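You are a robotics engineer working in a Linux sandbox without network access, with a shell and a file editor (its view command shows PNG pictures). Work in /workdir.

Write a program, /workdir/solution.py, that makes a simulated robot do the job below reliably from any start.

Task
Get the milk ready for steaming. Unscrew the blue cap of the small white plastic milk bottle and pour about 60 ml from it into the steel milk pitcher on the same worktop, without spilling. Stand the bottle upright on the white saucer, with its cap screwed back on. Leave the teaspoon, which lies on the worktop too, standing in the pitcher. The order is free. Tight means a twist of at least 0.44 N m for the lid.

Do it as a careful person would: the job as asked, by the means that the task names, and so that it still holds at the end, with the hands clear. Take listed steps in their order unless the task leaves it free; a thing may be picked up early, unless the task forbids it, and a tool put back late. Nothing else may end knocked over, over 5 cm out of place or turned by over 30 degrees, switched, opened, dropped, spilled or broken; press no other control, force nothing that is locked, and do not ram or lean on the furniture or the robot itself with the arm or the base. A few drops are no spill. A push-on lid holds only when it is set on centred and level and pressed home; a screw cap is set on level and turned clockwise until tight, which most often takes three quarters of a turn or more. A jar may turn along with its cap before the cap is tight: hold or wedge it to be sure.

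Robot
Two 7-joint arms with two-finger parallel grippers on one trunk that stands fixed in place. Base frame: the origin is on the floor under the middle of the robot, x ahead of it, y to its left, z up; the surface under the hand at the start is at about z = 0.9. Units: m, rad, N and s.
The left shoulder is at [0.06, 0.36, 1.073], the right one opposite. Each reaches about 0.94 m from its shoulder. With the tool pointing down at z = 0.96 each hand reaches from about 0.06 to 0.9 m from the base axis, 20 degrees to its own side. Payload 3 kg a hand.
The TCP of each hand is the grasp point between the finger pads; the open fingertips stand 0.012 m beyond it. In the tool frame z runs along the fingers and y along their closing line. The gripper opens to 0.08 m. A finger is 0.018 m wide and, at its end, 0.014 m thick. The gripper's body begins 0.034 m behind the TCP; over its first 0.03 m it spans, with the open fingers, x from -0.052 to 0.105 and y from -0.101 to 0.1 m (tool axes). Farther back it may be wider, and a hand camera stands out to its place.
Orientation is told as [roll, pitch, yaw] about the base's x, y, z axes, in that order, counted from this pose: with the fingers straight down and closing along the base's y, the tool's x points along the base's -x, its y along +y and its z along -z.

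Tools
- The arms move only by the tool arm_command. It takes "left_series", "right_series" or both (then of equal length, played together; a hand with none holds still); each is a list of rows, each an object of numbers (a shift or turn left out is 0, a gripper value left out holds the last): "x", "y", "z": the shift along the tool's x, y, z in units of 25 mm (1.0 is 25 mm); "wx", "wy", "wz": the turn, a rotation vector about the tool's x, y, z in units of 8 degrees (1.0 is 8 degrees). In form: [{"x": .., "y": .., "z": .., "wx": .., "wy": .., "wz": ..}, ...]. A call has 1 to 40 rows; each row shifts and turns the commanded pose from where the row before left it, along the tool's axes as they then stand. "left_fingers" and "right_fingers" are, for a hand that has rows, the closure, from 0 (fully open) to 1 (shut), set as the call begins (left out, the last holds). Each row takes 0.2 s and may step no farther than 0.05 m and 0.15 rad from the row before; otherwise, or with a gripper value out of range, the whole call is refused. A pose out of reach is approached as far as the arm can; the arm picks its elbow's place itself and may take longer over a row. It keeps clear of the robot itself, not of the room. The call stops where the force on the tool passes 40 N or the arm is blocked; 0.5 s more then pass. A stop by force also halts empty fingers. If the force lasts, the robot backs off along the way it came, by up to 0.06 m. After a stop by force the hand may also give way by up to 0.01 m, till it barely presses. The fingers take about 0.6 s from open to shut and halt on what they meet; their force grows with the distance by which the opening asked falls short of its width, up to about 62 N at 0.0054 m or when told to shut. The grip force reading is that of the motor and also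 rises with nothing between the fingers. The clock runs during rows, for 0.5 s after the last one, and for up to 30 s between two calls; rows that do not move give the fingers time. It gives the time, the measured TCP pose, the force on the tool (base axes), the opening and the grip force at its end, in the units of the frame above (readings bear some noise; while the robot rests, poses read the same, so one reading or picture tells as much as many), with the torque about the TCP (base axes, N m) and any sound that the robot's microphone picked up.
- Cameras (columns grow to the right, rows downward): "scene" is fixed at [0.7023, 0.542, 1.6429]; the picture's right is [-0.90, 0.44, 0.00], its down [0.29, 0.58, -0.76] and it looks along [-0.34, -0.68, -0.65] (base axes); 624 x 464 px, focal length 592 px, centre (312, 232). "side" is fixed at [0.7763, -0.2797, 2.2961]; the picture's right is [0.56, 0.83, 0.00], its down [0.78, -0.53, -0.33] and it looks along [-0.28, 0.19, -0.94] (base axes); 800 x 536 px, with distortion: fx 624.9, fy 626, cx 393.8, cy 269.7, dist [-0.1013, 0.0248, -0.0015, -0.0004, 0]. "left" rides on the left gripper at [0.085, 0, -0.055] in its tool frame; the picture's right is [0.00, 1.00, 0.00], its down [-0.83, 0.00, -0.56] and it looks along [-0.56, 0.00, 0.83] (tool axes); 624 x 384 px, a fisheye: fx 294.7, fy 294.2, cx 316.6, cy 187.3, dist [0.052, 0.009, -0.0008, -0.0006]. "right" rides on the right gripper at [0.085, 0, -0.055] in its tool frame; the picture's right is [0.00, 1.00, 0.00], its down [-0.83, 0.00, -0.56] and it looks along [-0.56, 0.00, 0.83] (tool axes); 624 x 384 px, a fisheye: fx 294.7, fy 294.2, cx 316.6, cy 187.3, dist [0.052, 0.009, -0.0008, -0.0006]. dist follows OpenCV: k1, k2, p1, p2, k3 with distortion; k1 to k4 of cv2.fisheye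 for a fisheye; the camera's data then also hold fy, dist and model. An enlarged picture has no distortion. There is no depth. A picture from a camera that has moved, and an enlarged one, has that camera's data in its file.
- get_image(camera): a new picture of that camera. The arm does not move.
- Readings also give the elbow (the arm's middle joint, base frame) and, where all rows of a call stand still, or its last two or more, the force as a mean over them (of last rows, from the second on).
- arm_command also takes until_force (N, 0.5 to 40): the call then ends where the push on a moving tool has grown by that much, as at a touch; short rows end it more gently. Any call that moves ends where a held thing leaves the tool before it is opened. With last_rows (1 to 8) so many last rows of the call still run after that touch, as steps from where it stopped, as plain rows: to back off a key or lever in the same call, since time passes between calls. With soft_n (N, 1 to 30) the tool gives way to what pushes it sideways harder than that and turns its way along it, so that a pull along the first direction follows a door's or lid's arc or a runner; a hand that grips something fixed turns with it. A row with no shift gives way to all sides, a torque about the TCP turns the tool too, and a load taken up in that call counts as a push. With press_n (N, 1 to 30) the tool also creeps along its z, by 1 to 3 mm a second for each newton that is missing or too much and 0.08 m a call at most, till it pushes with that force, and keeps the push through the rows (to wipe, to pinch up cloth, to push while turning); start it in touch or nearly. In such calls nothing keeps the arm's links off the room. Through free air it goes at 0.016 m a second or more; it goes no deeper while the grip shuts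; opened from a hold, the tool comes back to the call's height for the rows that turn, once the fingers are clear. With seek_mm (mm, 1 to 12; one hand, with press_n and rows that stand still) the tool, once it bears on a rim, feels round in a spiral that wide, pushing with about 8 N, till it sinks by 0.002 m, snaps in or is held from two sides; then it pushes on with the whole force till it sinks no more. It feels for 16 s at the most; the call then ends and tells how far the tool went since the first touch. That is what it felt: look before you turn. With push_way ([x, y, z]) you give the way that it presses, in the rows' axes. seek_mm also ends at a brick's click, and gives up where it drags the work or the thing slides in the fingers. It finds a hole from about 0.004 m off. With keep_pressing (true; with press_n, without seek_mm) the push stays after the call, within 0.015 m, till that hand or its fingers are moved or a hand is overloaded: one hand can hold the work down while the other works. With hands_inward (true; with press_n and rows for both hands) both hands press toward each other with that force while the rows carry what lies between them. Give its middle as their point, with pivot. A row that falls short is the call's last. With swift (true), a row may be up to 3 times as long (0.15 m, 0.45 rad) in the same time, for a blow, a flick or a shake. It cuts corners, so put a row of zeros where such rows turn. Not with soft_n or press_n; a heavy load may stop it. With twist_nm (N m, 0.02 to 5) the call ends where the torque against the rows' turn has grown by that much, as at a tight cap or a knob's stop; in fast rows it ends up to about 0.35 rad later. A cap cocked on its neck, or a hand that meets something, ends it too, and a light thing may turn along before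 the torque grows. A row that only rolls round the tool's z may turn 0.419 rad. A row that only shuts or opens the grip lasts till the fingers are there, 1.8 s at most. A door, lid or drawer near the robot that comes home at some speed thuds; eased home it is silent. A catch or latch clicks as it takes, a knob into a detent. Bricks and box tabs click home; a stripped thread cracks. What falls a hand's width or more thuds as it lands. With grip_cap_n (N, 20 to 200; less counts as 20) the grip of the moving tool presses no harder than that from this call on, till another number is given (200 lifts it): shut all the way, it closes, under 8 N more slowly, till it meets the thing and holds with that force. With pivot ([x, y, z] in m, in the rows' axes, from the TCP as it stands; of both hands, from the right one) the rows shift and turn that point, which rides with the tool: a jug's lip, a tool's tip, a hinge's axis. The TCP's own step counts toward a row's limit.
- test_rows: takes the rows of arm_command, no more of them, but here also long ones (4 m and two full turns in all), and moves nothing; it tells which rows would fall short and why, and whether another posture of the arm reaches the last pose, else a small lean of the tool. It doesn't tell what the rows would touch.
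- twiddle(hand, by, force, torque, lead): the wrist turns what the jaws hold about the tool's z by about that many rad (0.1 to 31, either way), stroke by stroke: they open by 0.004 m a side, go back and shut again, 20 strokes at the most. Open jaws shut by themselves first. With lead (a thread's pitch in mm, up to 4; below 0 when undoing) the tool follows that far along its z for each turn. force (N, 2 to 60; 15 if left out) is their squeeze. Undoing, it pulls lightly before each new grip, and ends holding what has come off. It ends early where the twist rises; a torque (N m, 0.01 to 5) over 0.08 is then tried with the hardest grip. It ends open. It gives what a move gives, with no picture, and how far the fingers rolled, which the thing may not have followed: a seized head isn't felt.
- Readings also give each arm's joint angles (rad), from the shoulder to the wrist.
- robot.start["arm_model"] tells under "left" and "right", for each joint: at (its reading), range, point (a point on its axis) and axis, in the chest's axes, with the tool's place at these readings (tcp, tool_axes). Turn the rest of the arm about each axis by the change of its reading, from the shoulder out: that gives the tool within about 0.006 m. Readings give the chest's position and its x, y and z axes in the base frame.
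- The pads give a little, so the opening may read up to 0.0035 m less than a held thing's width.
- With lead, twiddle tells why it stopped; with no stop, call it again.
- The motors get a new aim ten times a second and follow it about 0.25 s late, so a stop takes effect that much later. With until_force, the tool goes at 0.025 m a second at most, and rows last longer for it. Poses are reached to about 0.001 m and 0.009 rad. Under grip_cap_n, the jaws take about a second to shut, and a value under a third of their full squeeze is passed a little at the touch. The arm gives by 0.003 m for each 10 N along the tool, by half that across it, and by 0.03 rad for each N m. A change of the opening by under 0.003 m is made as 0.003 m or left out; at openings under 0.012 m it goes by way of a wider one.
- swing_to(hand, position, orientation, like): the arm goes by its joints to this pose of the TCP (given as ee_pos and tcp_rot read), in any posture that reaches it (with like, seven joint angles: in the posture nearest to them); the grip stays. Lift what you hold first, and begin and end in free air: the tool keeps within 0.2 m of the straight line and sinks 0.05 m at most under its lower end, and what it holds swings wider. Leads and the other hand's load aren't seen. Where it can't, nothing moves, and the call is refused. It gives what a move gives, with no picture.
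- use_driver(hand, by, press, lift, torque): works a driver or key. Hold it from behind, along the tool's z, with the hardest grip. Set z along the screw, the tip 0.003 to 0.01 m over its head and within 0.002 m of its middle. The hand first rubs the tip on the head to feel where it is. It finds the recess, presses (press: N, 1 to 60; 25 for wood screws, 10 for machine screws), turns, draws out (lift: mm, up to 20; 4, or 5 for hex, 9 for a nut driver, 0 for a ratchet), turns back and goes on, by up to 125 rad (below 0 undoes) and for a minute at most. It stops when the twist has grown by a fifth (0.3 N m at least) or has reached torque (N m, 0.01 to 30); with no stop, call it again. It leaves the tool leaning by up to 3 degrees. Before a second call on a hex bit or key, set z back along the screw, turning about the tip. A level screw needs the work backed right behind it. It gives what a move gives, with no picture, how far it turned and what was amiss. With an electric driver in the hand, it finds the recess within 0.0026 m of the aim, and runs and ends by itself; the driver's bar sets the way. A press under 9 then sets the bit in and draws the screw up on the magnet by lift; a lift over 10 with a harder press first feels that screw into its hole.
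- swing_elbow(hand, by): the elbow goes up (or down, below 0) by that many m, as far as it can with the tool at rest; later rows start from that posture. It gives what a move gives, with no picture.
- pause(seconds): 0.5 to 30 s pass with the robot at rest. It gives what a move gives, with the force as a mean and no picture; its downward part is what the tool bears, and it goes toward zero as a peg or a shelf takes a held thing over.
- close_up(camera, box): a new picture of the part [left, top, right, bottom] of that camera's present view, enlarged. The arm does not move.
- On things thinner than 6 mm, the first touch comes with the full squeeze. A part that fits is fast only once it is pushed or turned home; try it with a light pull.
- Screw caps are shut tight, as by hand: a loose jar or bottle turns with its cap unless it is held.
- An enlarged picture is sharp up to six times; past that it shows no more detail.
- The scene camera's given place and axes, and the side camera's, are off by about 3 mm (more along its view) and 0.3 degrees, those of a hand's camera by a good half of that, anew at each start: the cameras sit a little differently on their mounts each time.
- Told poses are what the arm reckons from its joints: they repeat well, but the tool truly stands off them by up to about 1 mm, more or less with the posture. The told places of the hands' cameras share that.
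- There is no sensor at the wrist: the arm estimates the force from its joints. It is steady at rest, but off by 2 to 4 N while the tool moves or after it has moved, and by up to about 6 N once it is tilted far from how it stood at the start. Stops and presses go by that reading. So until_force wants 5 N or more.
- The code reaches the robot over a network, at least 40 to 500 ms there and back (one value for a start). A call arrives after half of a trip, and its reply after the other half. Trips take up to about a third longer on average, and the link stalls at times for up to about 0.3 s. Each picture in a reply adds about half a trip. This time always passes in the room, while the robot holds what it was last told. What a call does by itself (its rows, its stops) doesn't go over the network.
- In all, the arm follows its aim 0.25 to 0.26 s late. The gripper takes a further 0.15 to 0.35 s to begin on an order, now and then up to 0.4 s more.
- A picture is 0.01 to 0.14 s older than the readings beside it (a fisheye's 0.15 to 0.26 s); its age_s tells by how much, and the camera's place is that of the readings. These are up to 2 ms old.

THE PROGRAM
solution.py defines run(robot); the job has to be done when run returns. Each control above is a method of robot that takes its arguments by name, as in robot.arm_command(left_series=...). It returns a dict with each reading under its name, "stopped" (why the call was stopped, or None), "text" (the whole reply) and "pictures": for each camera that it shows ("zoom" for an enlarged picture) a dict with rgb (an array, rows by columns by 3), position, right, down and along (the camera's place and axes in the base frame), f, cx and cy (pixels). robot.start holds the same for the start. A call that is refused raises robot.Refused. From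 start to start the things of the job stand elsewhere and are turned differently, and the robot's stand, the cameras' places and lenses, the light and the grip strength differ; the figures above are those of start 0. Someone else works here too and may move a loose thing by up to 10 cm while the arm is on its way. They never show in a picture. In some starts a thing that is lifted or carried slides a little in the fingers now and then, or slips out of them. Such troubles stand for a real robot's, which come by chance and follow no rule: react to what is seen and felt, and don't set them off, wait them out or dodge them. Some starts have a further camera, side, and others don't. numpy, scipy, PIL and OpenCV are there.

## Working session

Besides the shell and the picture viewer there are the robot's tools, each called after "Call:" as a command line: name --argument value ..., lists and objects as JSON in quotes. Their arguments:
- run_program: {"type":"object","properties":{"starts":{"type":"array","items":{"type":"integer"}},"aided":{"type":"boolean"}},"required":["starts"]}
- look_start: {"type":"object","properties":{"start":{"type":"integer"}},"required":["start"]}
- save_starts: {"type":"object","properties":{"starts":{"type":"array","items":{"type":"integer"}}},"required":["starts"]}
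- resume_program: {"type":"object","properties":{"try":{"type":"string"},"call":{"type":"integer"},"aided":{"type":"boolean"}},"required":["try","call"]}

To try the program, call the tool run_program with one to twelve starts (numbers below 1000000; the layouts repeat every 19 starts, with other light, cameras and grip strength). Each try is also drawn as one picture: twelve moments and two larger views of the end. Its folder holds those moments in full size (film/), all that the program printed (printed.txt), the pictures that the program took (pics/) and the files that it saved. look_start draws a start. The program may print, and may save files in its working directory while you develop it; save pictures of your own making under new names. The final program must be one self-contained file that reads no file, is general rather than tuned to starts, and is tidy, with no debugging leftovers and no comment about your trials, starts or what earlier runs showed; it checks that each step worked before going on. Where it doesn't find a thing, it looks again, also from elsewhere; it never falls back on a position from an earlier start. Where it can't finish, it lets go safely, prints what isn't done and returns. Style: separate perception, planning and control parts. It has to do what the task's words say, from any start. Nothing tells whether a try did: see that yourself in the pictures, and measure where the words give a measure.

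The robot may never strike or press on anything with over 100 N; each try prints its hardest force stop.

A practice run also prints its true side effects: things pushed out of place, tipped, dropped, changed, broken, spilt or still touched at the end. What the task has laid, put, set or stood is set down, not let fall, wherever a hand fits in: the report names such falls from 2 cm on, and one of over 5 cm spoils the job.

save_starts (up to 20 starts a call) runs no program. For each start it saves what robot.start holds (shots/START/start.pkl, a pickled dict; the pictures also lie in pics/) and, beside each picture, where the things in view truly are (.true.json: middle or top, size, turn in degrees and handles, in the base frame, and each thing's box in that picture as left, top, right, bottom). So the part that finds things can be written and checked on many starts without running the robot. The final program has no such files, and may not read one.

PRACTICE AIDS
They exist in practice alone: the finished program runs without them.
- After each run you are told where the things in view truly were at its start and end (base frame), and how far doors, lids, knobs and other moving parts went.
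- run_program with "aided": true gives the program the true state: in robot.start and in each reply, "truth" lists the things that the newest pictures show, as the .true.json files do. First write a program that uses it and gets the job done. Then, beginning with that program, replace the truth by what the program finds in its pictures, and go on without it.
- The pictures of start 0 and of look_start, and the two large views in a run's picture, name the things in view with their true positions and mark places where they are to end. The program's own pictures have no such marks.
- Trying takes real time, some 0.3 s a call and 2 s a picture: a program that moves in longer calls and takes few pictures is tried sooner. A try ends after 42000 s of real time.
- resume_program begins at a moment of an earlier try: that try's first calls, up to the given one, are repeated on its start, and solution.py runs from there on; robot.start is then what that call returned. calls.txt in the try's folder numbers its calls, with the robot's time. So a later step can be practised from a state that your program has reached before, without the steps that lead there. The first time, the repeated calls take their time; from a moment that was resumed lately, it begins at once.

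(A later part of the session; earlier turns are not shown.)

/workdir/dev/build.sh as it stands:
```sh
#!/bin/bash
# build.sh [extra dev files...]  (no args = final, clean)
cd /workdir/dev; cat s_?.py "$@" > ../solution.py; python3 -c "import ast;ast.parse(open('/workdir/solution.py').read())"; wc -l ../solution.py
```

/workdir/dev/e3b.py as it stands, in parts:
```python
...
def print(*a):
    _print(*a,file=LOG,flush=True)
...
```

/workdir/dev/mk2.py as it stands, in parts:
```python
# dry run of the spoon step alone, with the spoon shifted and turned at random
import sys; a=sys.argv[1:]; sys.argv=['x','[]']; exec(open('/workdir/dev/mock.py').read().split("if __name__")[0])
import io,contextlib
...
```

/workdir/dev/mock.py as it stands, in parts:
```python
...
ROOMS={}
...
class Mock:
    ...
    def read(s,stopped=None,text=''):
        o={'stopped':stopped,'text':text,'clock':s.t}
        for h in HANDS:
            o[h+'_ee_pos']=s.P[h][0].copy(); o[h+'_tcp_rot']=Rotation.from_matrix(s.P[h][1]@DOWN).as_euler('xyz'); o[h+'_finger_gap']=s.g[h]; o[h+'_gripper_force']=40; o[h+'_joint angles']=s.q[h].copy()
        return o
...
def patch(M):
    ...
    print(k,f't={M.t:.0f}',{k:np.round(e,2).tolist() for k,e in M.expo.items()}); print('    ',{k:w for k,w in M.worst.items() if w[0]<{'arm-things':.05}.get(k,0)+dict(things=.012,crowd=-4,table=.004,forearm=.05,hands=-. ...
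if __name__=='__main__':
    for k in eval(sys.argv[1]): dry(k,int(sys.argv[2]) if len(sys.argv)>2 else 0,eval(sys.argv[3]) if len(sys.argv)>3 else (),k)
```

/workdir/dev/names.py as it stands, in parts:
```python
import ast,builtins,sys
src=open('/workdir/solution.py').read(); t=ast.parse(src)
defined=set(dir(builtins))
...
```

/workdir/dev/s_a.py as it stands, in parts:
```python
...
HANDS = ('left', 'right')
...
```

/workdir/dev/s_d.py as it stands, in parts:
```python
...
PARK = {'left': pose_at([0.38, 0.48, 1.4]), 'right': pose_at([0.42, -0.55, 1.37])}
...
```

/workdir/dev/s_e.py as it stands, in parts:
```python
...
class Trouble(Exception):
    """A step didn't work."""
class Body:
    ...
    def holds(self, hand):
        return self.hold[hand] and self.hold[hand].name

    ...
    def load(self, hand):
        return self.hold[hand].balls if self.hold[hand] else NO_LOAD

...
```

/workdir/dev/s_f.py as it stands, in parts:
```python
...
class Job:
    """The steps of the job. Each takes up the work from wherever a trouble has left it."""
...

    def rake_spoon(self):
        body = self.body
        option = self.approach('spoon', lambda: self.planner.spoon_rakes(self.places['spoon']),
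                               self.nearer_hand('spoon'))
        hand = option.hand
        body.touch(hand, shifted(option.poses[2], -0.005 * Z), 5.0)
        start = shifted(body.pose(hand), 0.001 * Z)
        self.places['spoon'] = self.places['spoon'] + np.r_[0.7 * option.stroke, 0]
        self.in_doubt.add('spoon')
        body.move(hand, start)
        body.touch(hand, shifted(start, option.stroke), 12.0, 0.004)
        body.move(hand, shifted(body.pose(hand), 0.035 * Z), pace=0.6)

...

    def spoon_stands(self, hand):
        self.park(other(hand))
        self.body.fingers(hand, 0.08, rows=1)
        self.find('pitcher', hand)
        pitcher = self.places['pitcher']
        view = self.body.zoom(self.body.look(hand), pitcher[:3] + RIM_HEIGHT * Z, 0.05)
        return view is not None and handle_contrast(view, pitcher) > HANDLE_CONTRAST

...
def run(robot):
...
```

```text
truly, at the start (base frame, m): milk bottle middle [0.507, -0.151, 0.976], turned -96.0 degrees; milk pitcher middle [0.622, -0.026, 0.948], turned -3.0 degrees; saucer middle [0.648, -0.237, 0.909], turned -66.0 degrees; teaspoon middle [0.632, 0.158, 0.907], turned 131.0 degrees; lid middle [0.507, -0.151, 1.048], turned -96.0 degrees; steam wand middle [0.521, 0.325, 1.104], turned to 42.0 degrees (shut 0.0, open 65.0); power button middle [0.545, 0.405, 1.164], slid to -0.0 (shut 0.0, open 0.002); espresso button middle [0.571, 0.417, 1.164], slid to -0.0 (shut 0.0, open 0.002); steam dial middle [0.587, 0.415, 1.123], turned to 0.0 degrees (shut 0.0, open -60.0); long coffee button middle [0.596, 0.429, 1.164], slid to -0.0 (shut 0.0, open 0.002); chocolate syrup lid middle [0.338, -0.534, 1.104], turned to 163.0 degrees (shut 0.0, open 165.0); rinse button middle [0.621, 0.441,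 1.164], slid to -0.0 (shut 0.0, open 0.002); stemmed glass middle [0.405, -0.465, 0.981], turned 90.0 degrees; drip grid middle [0.606, 0.373, 0.932], turned 25.0 degrees
truly, at the end (base frame, m): milk bottle middle [0.648, -0.237, 0.987], turned -174.0 degrees; milk pitcher middle [0.622, -0.026, 0.948], turned -3.0 degrees; saucer middle [0.648, -0.237, 0.909], turned -66.0 degrees; teaspoon middle [0.643, -0.017, 0.968], turned -110.0 degrees; syrup cap middle [0.403, -0.669, 1.202], turned 130.0 degrees; chocolate syrup lid middle [0.338, -0.534, 1.104], turned to 163.0 degrees (shut 0.0, open 165.0); power button middle [0.545, 0.405, 1.164], slid to -0.0 (shut 0.0, open 0.002); espresso button middle [0.571, 0.417, 1.164], slid to -0.0 (shut 0.0, open 0.002); long coffee button middle [0.596, 0.429, 1.164], slid to -0.0 (shut 0.0, open 0.002); rinse button middle [0.621, 0.441, 1.164], slid to -0.0 (shut 0.0, open 0.002); steam dial middle [0.587, 0.415, 1.123], turned to 0.0 degrees (shut 0.0, open -60.0); steam wand middle [0.521, 0.325, 1.104], turned to 42.0 degrees (shut 0.0, open 65.0); coffee machine middle [0.528, 0.543, 1.063], turned 25.0 degrees; syrup bottle middle [0.403, -0.669, 1.054], turned 130.0 degrees; chocolate syrup bottle middle [0.357, -0.573, 1.003], turned 116.0 degrees; stemmed glass middle [0.405, -0.465, 0.981], turned 90.0 degrees
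truly, parts that move: steam wand turns from 0 (shut) to 65 (open) degrees: 42 at the start, 42 to 42 on the way, 42 at the end; power button slides from 0 (shut) to 2 (open) mm: -0 at the start, -0 to -0 on the way, -0 at the end; espresso button slides from 0 (shut) to 2 (open) mm: -0 at the start, -0 to -0 on the way, -0 at the end; steam dial turns from 0 (shut) to -60 (open) degrees: 0 at the start, 0 to 0 on the way, 0 at the end; long coffee button slides from 0 (shut) to 2 (open) mm: -0 at the start, -0 to -0 on the way, -0 at the end; chocolate syrup lid turns from 0 (shut) to 165 (open) degrees: 163 at the start, 163 to 163 on the way, 163 at the end; rinse button slides from 0 (shut) to 2 (open) mm: -0 at the start, -0 to -0 on the way, -0 at the end

start 40013: the program ran to its end; ended at 483 s after 253 calls; force stops 0; side effects: none; picture: runs/026_start40013/film.png
truly, at the start (base frame, m): milk bottle middle [0.504, -0.16, 0.976], turned 158.0 degrees; milk pitcher middle [0.389, 0.07, 0.948], turned -78.0 degrees; saucer middle [0.677, -0.321, 0.909], turned 20.0 degrees; teaspoon middle [0.53, 0.197, 0.907], turned 35.0 degrees; syrup cap middle [0.403, -0.619, 1.202], turned 130.0 degrees; chocolate syrup lid middle [0.338, -0.484, 1.104], turned to 163.0 degrees (shut 0.0, open 165.0); steam wand middle [0.521, 0.375, 1.104], turned to 42.0 degrees (shut 0.0, open 65.0); lid middle [0.504, -0.16, 1.048], turned 158.0 degrees; stemmed glass middle [0.405, -0.415, 0.981], turned 90.0 degrees; power button middle [0.545, 0.455, 1.164], slid to -0.0 (shut 0.0, open 0.002); shot glass middle [0.561, -0.459, 0.934], turned 20.0 degrees; chocolate syrup bottle middle [0.357, -0.523, 1.003], turned 116.0 degrees; espresso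 button middle [0.571, 0.467, 1.164], slid to -0.0 (shut 0.0, open 0.002); syrup bottle middle [0.403, -0.619, 1.054], turned 130.0 degrees; shot glass middle [0.513, -0.53, 0.934], turned 130.0 degrees; long coffee button middle [0.596, 0.479, 1.164], slid to -0.0 (shut 0.0, open 0.002)
truly, at the end (base frame, m): milk bottle middle [0.677, -0.321, 0.987], turned 75.0 degrees; milk pitcher middle [0.389, 0.07, 0.948], turned -79.0 degrees; saucer middle [0.677, -0.321, 0.909], turned 20.0 degrees; teaspoon middle [0.402, 0.058, 0.968], turned -161.0 degrees; syrup cap middle [0.403, -0.619, 1.202], turned 130.0 degrees; hopper lid middle [0.51, 0.656, 1.222], turned 25.0 degrees; chocolate syrup lid middle [0.338, -0.484, 1.104], turned to 163.0 degrees (shut 0.0, open 165.0); power button middle [0.545, 0.455, 1.164], slid to -0.0 (shut 0.0, open 0.002); espresso button middle [0.571, 0.467, 1.164], slid to -0.0 (shut 0.0, open 0.002); long coffee button middle [0.596, 0.479, 1.164], slid to -0.0 (shut 0.0, open 0.002); rinse button middle [0.622, 0.49, 1.164], slid to -0.0 (shut 0.0, open 0.002); steam wand middle [0.521, 0.375, 1.104], turned to 42.0 degrees (shut 0.0, open 65.0); steam dial middle [0.587, 0.465, 1.123], turned to 0.0 degrees (shut 0.0, open -60.0); syrup bottle middle [0.403, -0.619, 1.054], turned 130.0 degrees; coffee machine middle [0.528, 0.593, 1.063], turned 25.0 degrees; chocolate syrup bottle middle [0.357, -0.523, 1.003], turned 116.0 degrees
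truly, parts that move: chocolate syrup lid turns from 0 (shut) to 165 (open) degrees: 163 at the start, 163 to 163 on the way, 163 at the end; steam wand turns from 0 (shut) to 65 (open) degrees: 42 at the start, 42 to 42 on the way, 42 at the end; power button slides from 0 (shut) to 2 (open) mm: -0 at the start, -0 to -0 on the way, -0 at the end; espresso button slides from 0 (shut) to 2 (open) mm: -0 at the start, -0 to -0 on the way, -0 at the end; long coffee button slides from 0 (shut) to 2 (open) mm: -0 at the start, -0 to -0 on the way, -0 at the end; steam dial turns from 0 (shut) to -60 (open) degrees: 0 at the start, 0 to 0 on the way, 0 at the end; rinse button slides from 0 (shut) to 2 (open) mm: -0 at the start, -0 to -0 on the way, -0 at the end
Trouble: the left hand did not get where it was sent (stopped in row 13 (left hand): the held thing left the tool; the commanded pose is now the measured one)
Trouble: the left hand did not get where it was sent (stopped in row 4 (left hand): the held thing left the tool; the commanded pose is now the measured one)
```

```bash
cd /workdir/dev; mkdir -p bak9; cp s_?.py bak9/; cat sumr.sh; ./sumr.sh 026 2>&1 | cut -c1-260
```

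```text
#!/bin/bash
for d in /workdir/runs/$1_start*; do
 a=$(grep " level" $d/log.txt | awk 'NR==1{f=$4; l0=$2} {l=$4; if(m==""||$6<m)m=$6} END{printf "level0 %s poured %.1f minfit %s n %d", l0, l-f, m, NR}')
 t=$(grep -A1 "twiddle.*by: 14" $d/log.txt | grep "fingers rolled" | sed 's/.*fingers rolled.: \([0-9.]*\).*/\1/' | tr '\n' ' ')
 c=$(grep "   contrast" $d/log.txt | awk '{printf "%.2f ", $2}')
 echo "$(basename $d) $a rolled $t contrast $c troubles $(grep -c TROUBLE $d/log.txt)"
done
026_start39995 level0 49.1 poured 58.1 minfit 0.49 n 13 rolled 4.346  contrast 1.04  troubles 2
026_start39997 level0 48.8 poured 56.8 minfit 0.71 n 13 rolled 4.346  contrast 1.64  troubles 0
026_start40002 level0 48.9 poured 60.2 minfit 0.74 n 15 rolled 4.346  contrast 1.26  troubles 0
026_start40003 level0 46.8 poured 60.7 minfit 0.44 n 14 rolled 4.346  contrast 1.81  troubles 0
026_start40004 level0 47.5 poured 61.1 minfit 0.69 n 19 rolled 4.346  contrast 1.56  troubles 0
026_start40005 level0 49.2 poured 60.3 minfit 0.78 n 13 rolled 4.346  contrast 2.17  troubles 1
026_start40007 level0 48.1 poured 59.5 minfit 0.69 n 16 rolled 4.346  contrast 1.84  troubles 0
026_start40008 level0 47.8 poured 57.0 minfit 0.61 n 12 rolled 4.782  contrast 0.86  troubles 1
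026_start40009 level0 47.8 poured 59.7 minfit 0.62 n 16 rolled 4.346  contrast 1.96  troubles 1
026_start40010 level0 48.4 poured 55.5 minfit 0.43 n 12 rolled 4.346  contrast 1.63  troubles 0
026_start40011 level0 48.7 poured 60.3 minfit 0.62 n 17 rolled 4.346  contrast 1.60  troubles 0
026_start40013 level0 47.6 poured 60.6 minfit 0.53 n 14 rolled 4.346  contrast 1.62  troubles 2
```

```bash
cd /workdir/runs; grep -n -B14 -A12 "TROUBLE no clear" 026_start39995/log.txt | grep -v "get_image\|close_up" | cut -c1-230
```

```text
200-   choose ('right', array([ 0.7056, -0.0065,  0.916 ,  2.7957,  0.    ,  0.6109]), 0.32, 3) 0.9 s
201-160 t=330.8 approach/go arm_command {right: 40} | r [0.7056, -0.0068, 1.1732] [-0.002, 0.613, 2.793] F[-0.3, 0.9, -0.6] g0.0704 0.1 el[0.23, -0.27, 1.34] 
202-161 t=332.6 approach/go arm_command {right: 5} | r [0.7058, -0.0061, 1.0559] [0.0, 0.611, 2.793] F[0.3, 1.2, 1.1] g0.0704 0.2 el[0.25, -0.27, 1.32] 
205-   refine spoon [ 0.7315 -0.0176  0.9    -0.3547] 0.61
206-164 t=335.7 lift_spoon/approach arm_command {right: 5, right_fingers: 0.725, grip_cap_n: 200} | r [0.7059, -0.0062, 1.056] [0.0, 0.611, 2.793] F[0.2, 1.2, 1.2] g0.0214 0.2 el[0.25, -0.27, 1.32] 
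207-165 t=338.1 lift_spoon/approach arm_command {right: 8} | r [0.702, -0.0066, 0.9398] [0.0, 0.611, 2.793] F[-0.3, 0.5, -0.2] g0.0214 0.0 el[0.28, -0.25, 1.29] 
210-   refine spoon [ 0.73   -0.025   0.9     2.6989] 0.08
212-   refine spoon [ 0.7556 -0.0656  0.9    -0.3595] 0.49
213-169 t=342.6 lift_spoon/approach arm_command {right: 8} | r [0.7022, -0.0062, 1.0568] [0.0, 0.611, 2.786] F[-0.1, 1.2, -1.7] g0.0214 0.1 el[0.25, -0.27, 1.33] 
214:   TROUBLE no clear way was found
215-170 t=344.8 attempt/recover pause {seconds: 1.5} 
216-171 t=346.7 attempt/recover arm_command {right: 6} | r [0.6543, 0.0113, 1.131] [0.0, 0.611, 2.786] F[0.8, 1.3, -1.3] g0.0214 0.0 el[0.21, -0.28, 1.35] 
217-172 t=355.4 park/travel arm_command {right: 40} | r [0.4292, -0.5261, 1.3666] [0.007, 0.031, 0.113] F[0.5, 1.3, -0.7] g0.0214 0.0 el[0.03, -0.37, 1.4] 
218-173 t=357.4 park/travel arm_command {right: 6} | r [0.4196, -0.55, 1.3709] [-0.009, 0.002, 0.007] F[1.1, 1.4, -0.6] g0.0214 0.1 el[0.02, -0.37, 1.4] 
219-   choose None 0.0 s
220-   choose ('right', array([ 0.7657, -0.0671,  0.9172,  2.7821,  0.1745,  0.    ]), 2.0, 3) 3.0 s
221-   choose ('right', array([ 0.7657, -0.0671,  0.9172,  2.7821,  0.1745,  0.    ]), 2.0, 3) 2.1 s
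222-176 t=367.8 approach/go arm_command {right: 40} | r [0.7374, -0.0816, 1.0603] [0.169, 0.0, 2.775] F[-0.6, 0.5, 0.3] g0.0214 0.1 el[0.32, -0.26, 1.24] 
223-177 t=368.9 approach/go arm_command {right: 1} | r [0.7339, -0.08, 1.0569] [0.178, 0.0, 2.784] F[0.1, 0.3, 0.6] g0.0214 0.0 el[0.32, -0.26, 1.25] 
226-   refine spoon [ 0.7564 -0.0661  0.9    -0.3795] 0.53
```

```bash
cd /workdir/runs; for s in 39995 40005 40008 40009 40013; do echo == $s; grep -A0 "held thing left the tool\|STOP.*held" 026_start$s/log.txt | grep arm_command | cut -c1-150; grep -A14 "TROUBLE the .* hand did not get" 026_start$s/log.txt | grep "refine\|TROUBLE" | cut -c1-110; done
```

```text
== 39995
190 t=389.8 put_aside/go arm_command {right: 37} | r [0.716, 0.0178, 0.9441] [0.171, 0.007, 2.15] F[0.5, -0.4, -0.4] g0.0 50.7 el[0.34, -0.21, 1.17] |
   TROUBLE the right hand did not get where it was sent (stopped in row 11 (right hand): the held thing left t
   refine spoon [ 0.7532 -0.041   0.9     3.0784] 0.03
   refine spoon [ 0.72    0.0033  0.9    -0.9575] 0.49
== 40005
148 t=278.9 fetch_spoon/lift_spoon arm_command {left: 5} | l [0.5587, 0.0653, 0.9436] [0.002, 0.489, -2.062] F[1.0, 0.1, -1.8] g0.0 39.6 el[0.21, 0.27
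   TROUBLE the left hand did not get where it was sent (stopped in row 5 (left hand): the held thing left the 
   refine spoon [ 0.6063  0.1555  0.9    -0.1   ] 0.07
   refine spoon [0.5719 0.0895 0.9    1.0825] 0.56
== 40008
34 t=66.3 bring_bottle/lift arm_command {left: 5} | l [0.3974, -0.1097, 1.0813] [-0.004, -0.003, -0.948] F[-0.7, 0.4, 0.8] g0.0357 0.0 el[0.13, 0.28, 
   TROUBLE the left hand did not get where it was sent (stopped in row 5 (left hand): the held thing left the 
   refine bottle [ 0.3959 -0.1088  0.9     0.    ] 0.83
   refine bottle [ 0.3961 -0.1092  0.9     0.    ] 0.89
== 40009
39 t=79.0 hand_over/go arm_command {left: 24} | l [0.4762, -0.0656, 1.081] [-0.003, -0.002, -1.255] F[0.2, -1.0, 1.7] g0.0029 0.1 el[0.16, 0.28, 1.37]
   TROUBLE the left hand did not get where it was sent (stopped in row 8 (left hand): the held thing left the 
   refine bottle [ 0.4765 -0.0585  0.9     0.    ] 0.0
   refine bottle [ 0.4528 -0.1254  0.9     0.    ] 0.86
   refine bottle [ 0.4534 -0.1254  0.9     0.    ] 0.85
== 40013
182 t=328.2 stand_spoon/go arm_command {left: 40} | l [0.5619, 0.0754, 0.9438] [-0.007, 0.491, -1.794] F[-2.1, 1.1, -0.5] g0.0 40.9 el[0.21, 0.25, 1.3
207 t=375.5 stand_spoon/go arm_command {left: 40} | l [0.5494, 0.0907, 1.0093] [-0.005, 0.482, -1.931] F[-2.4, 0.6, 0.4] g0.0 40.6 el[0.17, 0.28, 1.37
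   TROUBLE the left hand did not get where it was sent (stopped in row 13 (left hand): the held thing left the
   refine spoon [0.5813 0.1797 0.9    3.0544] 0.04
   refine spoon [0.5613 0.1215 0.9    1.2265] 0.61
   TROUBLE the left hand did not get where it was sent (stopped in row 4 (left hand): the held thing left the 
   refine spoon [ 0.5773  0.1769  0.9    -3.0336] 0.08
   refine spoon [0.5584 0.114  0.9    1.2129] 0.49
```

View /workdir/runs/026_start40013/film.png

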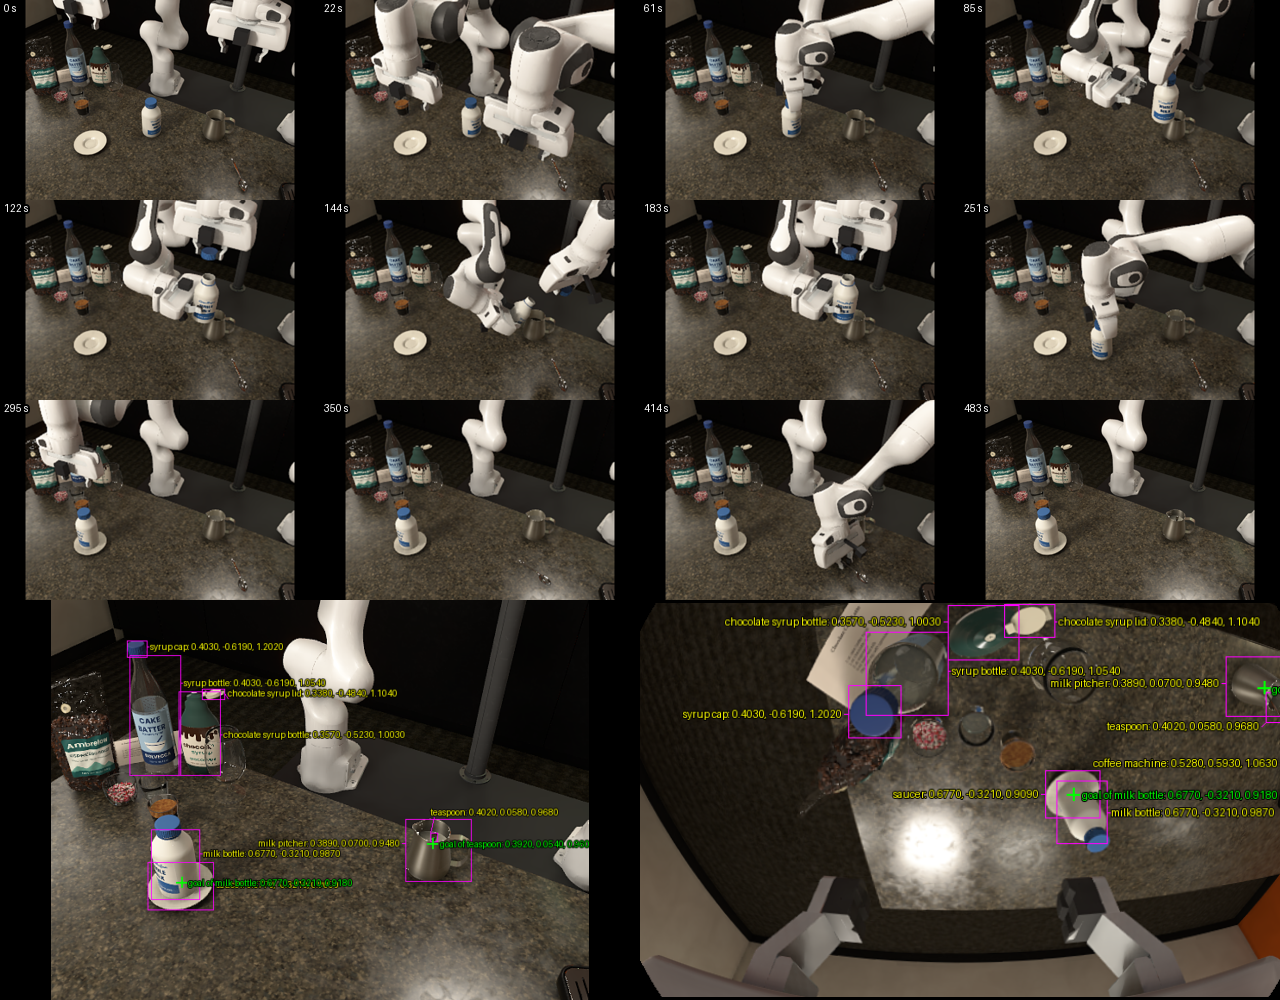

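```bash
cd /workdir/dev; python3 - <<'EOF'
f=open('s_f.py').read()
f=f.replace('''    def rake_spoon(self):
        body = self.body
''','''    def rake_spoon(self):
        """Draws the spoon over the worktop to where it may be pinched."""
        body = self.body
''')
f=f.replace('''    def spoon_stands(self, hand):
        self.park''','''    def spoon_stands(self, hand):
        """Whether a look from above shows the spoon's handle in the pitcher."""
        self.park''')
open('s_f.py','w').write(f)
b=open('s_b.py').read()
if not b.endswith('\n\n\n'): open('s_b.py','w').write(b.rstrip('\n')+'\n\n\n')
EOF
./build.sh; python3 names.py; cd ..; grep -n "open(\|pickle\|truth\|print(\|import " solution.py; echo; grep -n "#" solution.py | cut -c1-150; echo; python3 - <<'EOF'
import re
s=open('/workdir/solution.py').read()
print('max len',max(map(len,s.split('\n'))),'| 3+ blank',len(re.findall(r'\n{4,}',s)),'| trailing ws',len(re.findall(r' +\n',s)))
L=s.split('\n')
for i,l in enumerate(L):
    if re.match(r'(def|class) ',l) and (L[i-1] or (L[i-2] and not L[i-2].startswith('# ==='))): print('spacing',i+1,l)
print(repr(s[-120:]))
EOF
python3 -m pyflakes solution.py 2>&1 | head
```

```text
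1867 ../solution.py
undefined set()
unused ['run', '__init__', '__init__', '__init__', '__init__', '__init__', '__init__', '__init__', '__init__', '__init__', '__init__'] []
self? {'__dict__'}
long []
10:import itertools
12:import cv2
13:import numpy as np
14:from scipy.optimize import least_squares
15:from scipy.spatial.distance import cdist
16:from scipy.spatial.transform import Rotation
1839:                print('Trouble:', trouble)
1867:        print('Not done:', ', '.join(words for _, words in steps))

18:# ======================================================================================= geometry
118:# Balls that cover a forearm: how far back from the wrist, how far out along the wrist's hinge, and radius.
123:# ===================================================================================== perception
343:# The edges that each thing shows, in its own frame, grouped in parts that must all be seen.
512:# Arcs at which a round thing's picture changes: the picture (blue or grey), radius, height over the
513:# thing's top, middle and half-width in degrees from the camera's side, and the way (out, up) it fades.
587:# ======================================================================================= planning
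591:# The height of a hand while the thing in it rests on the worktop.
597:# Where the bottle's lip is while both hands work on it, and the right hand's pose for that.
600:# The right hand comes from afar, so that its elbow stays up and its shoulder keeps clear of its stops.
608:# Pinches of the spoon: how far from its middle, then the hand's heading, pitch and roll in degrees.
609:# To stand the spoon, the hand has to lean well back over its end; to carry it, any pinch will do.
610:# A spoon that lies almost out of reach is taken by its nearer end.
614:# Rakes of the spoon: how far from its middle, the side of the stroke and its swing in degrees, and for the hand
615:# whether it faces back and by how many degrees it leans into the stroke.
618:# For each thing held over the pitcher: the sides (in degrees) and distances from which the other hand may watch.
913:    # ---- the bottle, by its cap
970:    # ---- pouring
1003:    # ---- the spoon
1084:# ======================================================================================== control
1230:# ============================================================================================ job
1235:# For each hold: the openings of the fingers between which it is sound, and the force of the grip.
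1254:    # ---- looking
1363:    # ---- getting about
1453:    # ---- the bottle
1641:    # ---- pouring
1709:    # ---- the spoon
1810:    # ---- troubles

max len 120 | 3+ blank 0 | trailing ws 0
"ob.let_go, 'getting the hands clear'))\n    if steps:\n        print('Not done:', ', '.join(words for _, words in steps))\n"
python3.13: No module named pyflakes
```

```bash
cd /workdir/dev; cat > mk7.py <<'EOF'
import sys; a=sys.argv[1:]; sys.argv=['x','[]']; exec(open('/workdir/dev/mock.py').read().split("if __name__")[0])
import io,contextlib
ATTEMPTS=3
def fail(*x,**k): raise Trouble('forced')
for name in a:
    R=pickle.load(open(ROOMS[3],'rb')); M=Mock(R); patch(M); keep=getattr(Job,name); setattr(Job,name,fail); out=io.StringIO()
    if name=='survey':
        def sv(self): M.job=self; M.check=lambda h:0; fail()
        Job.survey=sv
    try:
        with contextlib.redirect_stdout(out): run(M)
        print(name,'->',out.getvalue().strip().split('\n')[-1],'| troubles',out.getvalue().count('Trouble'),'| holds',[M.job.body.holds(h) for h in HANDS],'| parked',[round(float(np.linalg.norm(M.P[h][0]-PARK[h][:3])),3) for h in HANDS],flush=True)
    except Exception: print(name,'CRASH',traceback.format_exc()[-400:])
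    setattr(Job,name,keep)
EOF
(timeout 560 python3 mk7.py survey hand_over unscrew gauge tighten > out/f1.txt 2>&1 & timeout 560 python3 mk7.py watch_pitcher hand_back lift_spoon spoon_stands > out/f2.txt 2>&1; wait); cat out/f1.txt out/f2.txt
```

```text
survey -> Not done: finding the things, pouring the milk, screwing the cap back on, standing the bottle on the saucer, standing the spoon in the pitcher | troubles 3 | holds [None, None] | parked [0.0, 0.0]
hand_over -> Not done: pouring the milk, screwing the cap back on, standing the bottle on the saucer, standing the spoon in the pitcher | troubles 3 | holds [None, None] | parked [0.0, 0.0]
unscrew -> Not done: pouring the milk, screwing the cap back on, standing the bottle on the saucer, standing the spoon in the pitcher | troubles 3 | holds [None, None] | parked [0.0, 0.0]
gauge -> Not done: pouring the milk, screwing the cap back on, standing the bottle on the saucer, standing the spoon in the pitcher | troubles 3 | holds [None, None] | parked [0.0, 0.0]
tighten -> Not done: screwing the cap back on, standing the bottle on the saucer, standing the spoon in the pitcher | troubles 3 | holds [None, None] | parked [0.0, 0.0]
watch_pitcher -> Not done: pouring the milk, screwing the cap back on, standing the bottle on the saucer, standing the spoon in the pitcher | troubles 3 | holds [None, None] | parked [0.0, 0.0]
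hand_back -> Not done: standing the bottle on the saucer, standing the spoon in the pitcher, getting the hands clear | troubles 6 | holds ['bottle', 'body'] | parked [0.482, 0.638]
lift_spoon -> Not done: standing the spoon in the pitcher | troubles 3 | holds [None, None] | parked [0.0, 0.0]
spoon_stands -> Not done: standing the spoon in the pitcher | troubles 3 | holds [None, None] | parked [0.0, 0.0]
```

```bash
cd /workdir; cp solution.py dev/final1.py; md5sum solution.py; ls runs | grep -c "start570"
```

```text
e1cd324f81388d58ec088d1b94996c28  solution.py
0
```

Call:
run_program --starts '[57001,57003,57004,57005,57006,57011,57017,57007,57008,57009,57014,57016]'

```text
start 57001: the program ran to its end; ended at 393 s after 200 calls; force stops 0; side effects: none; picture: runs/027_start57001/film.png
truly, at the start (base frame, m): milk bottle middle [0.479, -0.151, 0.976], turned -143.0 degrees; milk pitcher middle [0.376, 0.01, 0.948], turned 15.0 degrees; saucer middle [0.683, -0.219, 0.909], turned 91.0 degrees; teaspoon middle [0.548, 0.069, 0.907], turned 97.0 degrees; lid middle [0.479, -0.151, 1.048], turned -143.0 degrees; steam wand middle [0.521, 0.375, 1.104], turned to 42.0 degrees (shut 0.0, open 65.0); chocolate syrup lid middle [0.338, -0.484, 1.104], turned to 163.0 degrees (shut 0.0, open 165.0); power button middle [0.545, 0.455, 1.164], slid to -0.0 (shut 0.0, open 0.002); espresso button middle [0.571, 0.467, 1.164], slid to -0.0 (shut 0.0, open 0.002); long coffee button middle [0.596, 0.479, 1.164], slid to -0.0 (shut 0.0, open 0.002); stemmed glass middle [0.405, -0.415, 0.981], turned 90.0 degrees; steam dial middle [0.587, 0.465, 1.123], turned to 0.0 degrees (shut 0.0, open -60.0); syrup cap middle [0.403, -0.619, 1.202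], turned 130.0 degrees; rinse button middle [0.621, 0.491, 1.164], slid to -0.0 (shut 0.0, open 0.002); chocolate syrup bottle middle [0.357, -0.523, 1.003], turned 116.0 degrees
truly, at the end (base frame, m): milk bottle middle [0.683, -0.219, 0.987], turned 146.0 degrees; milk pitcher middle [0.376, 0.01, 0.948], turned 15.0 degrees; saucer middle [0.683, -0.219, 0.909], turned 91.0 degrees; teaspoon middle [0.392, 0.004, 0.967], turned 94.0 degrees; syrup cap middle [0.403, -0.619, 1.202], turned 130.0 degrees; hopper lid middle [0.51, 0.656, 1.222], turned 25.0 degrees; chocolate syrup lid middle [0.338, -0.484, 1.104], turned to 163.0 degrees (shut 0.0, open 165.0); power button middle [0.545, 0.455, 1.164], slid to -0.0 (shut 0.0, open 0.002); espresso button middle [0.571, 0.467, 1.164], slid to -0.0 (shut 0.0, open 0.002); long coffee button middle [0.596, 0.479, 1.164], slid to -0.0 (shut 0.0, open 0.002); rinse button middle [0.621, 0.491, 1.164], slid to -0.0 (shut 0.0, open 0.002); steam wand middle [0.521, 0.375, 1.104], turned to 42.0 degrees (shut 0.0, open 65.0); steam dial middle [0.587, 0.465, 1.123], turned to 0.0 degrees (shut 0.0, open -60.0); syrup bottle middle [0.403, -0.619, 1.054], turned 130.0 degrees; coffee machine middle [0.528, 0.593, 1.063], turned 25.0 degrees; chocolate syrup bottle middle [0.357, -0.523, 1.003], turned 116.0 degrees
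truly, parts that move: steam wand turns from 0 (shut) to 65 (open) degrees: 42 at the start, 42 to 42 on the way, 42 at the end; chocolate syrup lid turns from 0 (shut) to 165 (open) degrees: 163 at the start, 163 to 163 on the way, 163 at the end; power button slides from 0 (shut) to 2 (open) mm: -0 at the start, -0 to -0 on the way, -0 at the end; espresso button slides from 0 (shut) to 2 (open) mm: -0 at the start, -0 to -0 on the way, -0 at the end; long coffee button slides from 0 (shut) to 2 (open) mm: -0 at the start, -0 to -0 on the way, -0 at the end; steam dial turns from 0 (shut) to -60 (open) degrees: 0 at the start, 0 to 0 on the way, 0 at the end; rinse button slides from 0 (shut) to 2 (open) mm: -0 at the start, -0 to -0 on the way, -0 at the end; top island drawer slides from 0 (shut) to 420 (open) mm: 0 at the start, 0 to 0 on the way, 0 at the end

start 57003: the program ran to its end; ended at 369 s after 172 calls; force stops 0; side effects: none; picture: runs/027_start57003/film.png
truly, at the start (base frame, m): milk bottle middle [0.431, -0.113, 0.976], turned 63.0 degrees; milk pitcher middle [0.437, 0.116, 0.948], turned -119.0 degrees; saucer middle [0.604, -0.162, 0.909], turned 42.0 degrees; teaspoon middle [0.633, 0.054, 0.907], turned 141.0 degrees; steam wand middle [0.471, 0.375, 1.104], turned to 42.0 degrees (shut 0.0, open 65.0); lid middle [0.431, -0.113, 1.048], turned 63.0 degrees; chocolate syrup lid middle [0.288, -0.484, 1.104], turned to 163.0 degrees (shut 0.0, open 165.0); power button middle [0.495, 0.455, 1.164], slid to -0.0 (shut 0.0, open 0.002); espresso button middle [0.521, 0.467, 1.164], slid to -0.0 (shut 0.0, open 0.002); long coffee button middle [0.546, 0.479, 1.164], slid to -0.0 (shut 0.0, open 0.002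); steam dial middle [0.537, 0.465, 1.123], turned to 0.0 degrees (shut 0.0, open -60.0); stemmed glass middle [0.355, -0.415, 0.981], turned 90.0 degrees; rinse button middle [0.571, 0.491, 1.164], slid to -0.0 (shut 0.0, open 0.002); shot glass middle [0.511, -0.459, 0.934], turned 20.0 degrees; chocolate syrup bottle middle [0.307, -0.523, 1.003], turned 116.0 degrees; drip grid middle [0.556, 0.423, 0.932], turned 25.0 degrees
truly, at the end (base frame, m): milk bottle middle [0.604, -0.162, 0.987], turned 11.0 degrees; milk pitcher middle [0.437, 0.116, 0.948], turned -119.0 degrees; saucer middle [0.604, -0.162, 0.909], turned 42.0 degrees; teaspoon middle [0.418, 0.102, 0.968], turned 8.0 degrees; syrup cap middle [0.353, -0.619, 1.202], turned 130.0 degrees; hopper lid middle [0.46, 0.656, 1.222], turned 25.0 degrees; power button middle [0.495, 0.455, 1.164], slid to -0.0 (shut 0.0, open 0.002); espresso button middle [0.521, 0.467, 1.164], slid to -0.0 (shut 0.0, open 0.002); long coffee button middle [0.546, 0.479, 1.164], slid to -0.0 (shut 0.0, open 0.002); rinse button middle [0.571, 0.491, 1.164], slid to -0.0 (shut 0.0, open 0.002); chocolate syrup lid middle [0.288, -0.484, 1.104], turned to 163.0 degrees (shut 0.0, open 165.0); steam dial middle [0.537, 0.465, 1.123], turned to 0.0 degrees (shut 0.0, open -60.0); steam wand middle [0.471, 0.375, 1.104], turned to 42.0 degrees (shut 0.0, open 65.0); coffee machine middle [0.478, 0.593, 1.063], turned 25.0 degrees; syrup bottle middle [0.353, -0.619, 1.054], turned 130.0 degrees; chocolate syrup bottle middle [0.307, -0.523, 1.003], turned 116.0 degrees
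truly, parts that move: steam wand turns from 0 (shut) to 65 (open) degrees: 42 at the start, 42 to 42 on the way, 42 at the end; chocolate syrup lid turns from 0 (shut) to 165 (open) degrees: 163 at the start, 163 to 163 on the way, 163 at the end; power button slides from 0 (shut) to 2 (open) mm: -0 at the start, -0 to -0 on the way, -0 at the end; espresso button slides from 0 (shut) to 2 (open) mm: -0 at the start, -0 to -0 on the way, -0 at the end; long coffee button slides from 0 (shut) to 2 (open) mm: -0 at the start, -0 to -0 on the way, -0 at the end; steam dial turns from 0 (shut) to -60 (open) degrees: 0 at the start, 0 to 0 on the way, 0 at the end; rinse button slides from 0 (shut) to 2 (open) mm: -0 at the start, -0 to -0 on the way, -0 at the end; top island drawer slides from 0 (shut) to 420 (open) mm: 0 at the start, 0 to 0 on the way, 0 at the end

start 57004: the program ran to its end; ended at 422 s after 226 calls; force stops 0; side effects: none; picture: runs/027_start57004/film.png
truly, at the start (base frame, m): milk bottle middle [0.414, -0.241, 0.976], turned -13.0 degrees; milk pitcher middle [0.488, 0.059, 0.948], turned 8.0 degrees; saucer middle [0.659, -0.13, 0.909], turned 67.0 degrees; teaspoon middle [0.425, -0.085, 0.907], turned 121.0 degrees; lid middle [0.414, -0.241, 1.048], turned -13.0 degrees; steam wand middle [0.471, 0.325, 1.104], turned to 42.0 degrees (shut 0.0, open 65.0); power button middle [0.495, 0.405, 1.164], slid to -0.0 (shut 0.0, open 0.002); espresso button middle [0.521, 0.417, 1.164], slid to -0.0 (shut 0.0, open 0.002); stemmed glass middle [0.355, -0.465, 0.981], turned 90.0 degrees; long coffee button middle [0.546, 0.429, 1.164], slid to -0.0 (shut 0.0, open 0.002); steam dial middle [0.537, 0.415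, 1.123], turned to 0.0 degrees (shut 0.0, open -60.0); rinse button middle [0.572, 0.44, 1.164], slid to -0.0 (shut 0.0, open 0.002); shot glass middle [0.511, -0.509, 0.934], turned 20.0 degrees; shot glass middle [0.463, -0.58, 0.934], turned 130.0 degrees; chocolate syrup bottle middle [0.307, -0.573, 1.003], turned 116.0 degrees; syrup bottle middle [0.353, -0.669, 1.054], turned 130.0 degrees
truly, at the end (base frame, m): milk bottle middle [0.659, -0.13, 0.987], turned -48.0 degrees; milk pitcher middle [0.488, 0.059, 0.948], turned 8.0 degrees; saucer middle [0.659, -0.13, 0.909], turned 67.0 degrees; teaspoon middle [0.508, 0.072, 0.968], turned -94.0 degrees; syrup cap middle [0.353, -0.669, 1.202], turned 130.0 degrees; power button middle [0.495, 0.405, 1.164], slid to -0.0 (shut 0.0, open 0.002); espresso button middle [0.521, 0.417, 1.164], slid to -0.0 (shut 0.0, open 0.002); chocolate syrup lid middle [0.288, -0.534, 1.104], turned to 163.0 degrees (shut 0.0, open 165.0); steam dial middle [0.537, 0.415, 1.123], turned to 0.0 degrees (shut 0.0, open -60.0); steam wand middle [0.471, 0.325, 1.104], turned to 42.0 degrees (shut 0.0, open 65.0); coffee machine middle [0.478, 0.543, 1.063], turned 25.0 degrees; syrup bottle middle [0.353, -0.669, 1.054], turned 130.0 degrees; chocolate syrup bottle middle [0.307, -0.573, 1.003], turned 116.0 degrees; stemmed glass middle [0.355, -0.465, 0.981], turned 90.0 degrees; water tank middle [0.414, 0.505, 1.0], turned 25.0 degrees; coffee bean bag middle [0.477, -0.765, 1.002]
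truly, parts that move: steam wand turns from 0 (shut) to 65 (open) degrees: 42 at the start, 42 to 42 on the way, 42 at the end; power button slides from 0 (shut) to 2 (open) mm: -0 at the start, -0 to -0 on the way, -0 at the end; espresso button slides from 0 (shut) to 2 (open) mm: -0 at the start, -0 to -0 on the way, -0 at the end; long coffee button slides from 0 (shut) to 2 (open) mm: -0 at the start, -0 to -0 on the way, -0 at the end; steam dial turns from 0 (shut) to -60 (open) degrees: 0 at the start, 0 to 0 on the way, 0 at the end; rinse button slides from 0 (shut) to 2 (open) mm: -0 at the start, -0 to -0 on the way, -0 at the end; chocolate syrup lid turns from 0 (shut) to 165 (open) degrees: 163 at the start, 163 to 163 on the way, 163 at the end
Trouble: the left hand did not get where it was sent (stopped in row 19 (left hand): the held thing left the tool; the commanded pose is now the measured one)

start 57005: the program ran to its end; ended at 411 s after 194 calls; force stops 0; side effects: none; picture: runs/027_start57005/film.png
truly, at the start (base frame, m): milk bottle middle [0.443, -0.146, 0.976], turned 41.0 degrees; milk pitcher middle [0.418, 0.194, 0.948], turned -159.0 degrees; saucer middle [0.681, -0.13, 0.909], turned -16.0 degrees; teaspoon middle [0.606, 0.125, 0.907], turned 60.0 degrees; steam wand middle [0.521, 0.375, 1.104], turned to 42.0 degrees (shut 0.0, open 65.0); power button middle [0.545, 0.455, 1.164], slid to -0.0 (shut 0.0, open 0.002); lid middle [0.443, -0.146, 1.048], turned 41.0 degrees; espresso button middle [0.571, 0.467, 1.164], slid to -0.0 (shut 0.0, open 0.002); steam dial middle [0.587, 0.465, 1.123], turned to 0.0 degrees (shut 0.0, open -60.0); long coffee button middle [0.596, 0.479, 1.164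], slid to -0.0 (shut 0.0, open 0.002); rinse button middle [0.622, 0.49, 1.164], slid to -0.0 (shut 0.0, open 0.002); chocolate syrup lid middle [0.338, -0.484, 1.104], turned to 163.0 degrees (shut 0.0, open 165.0); stemmed glass middle [0.405, -0.415, 0.981], turned 90.0 degrees; drip grid middle [0.606, 0.423, 0.932], turned 25.0 degrees; shot glass middle [0.561, -0.459, 0.934], turned 20.0 degrees; drip tray middle [0.593, 0.451, 0.916], turned 25.0 degrees
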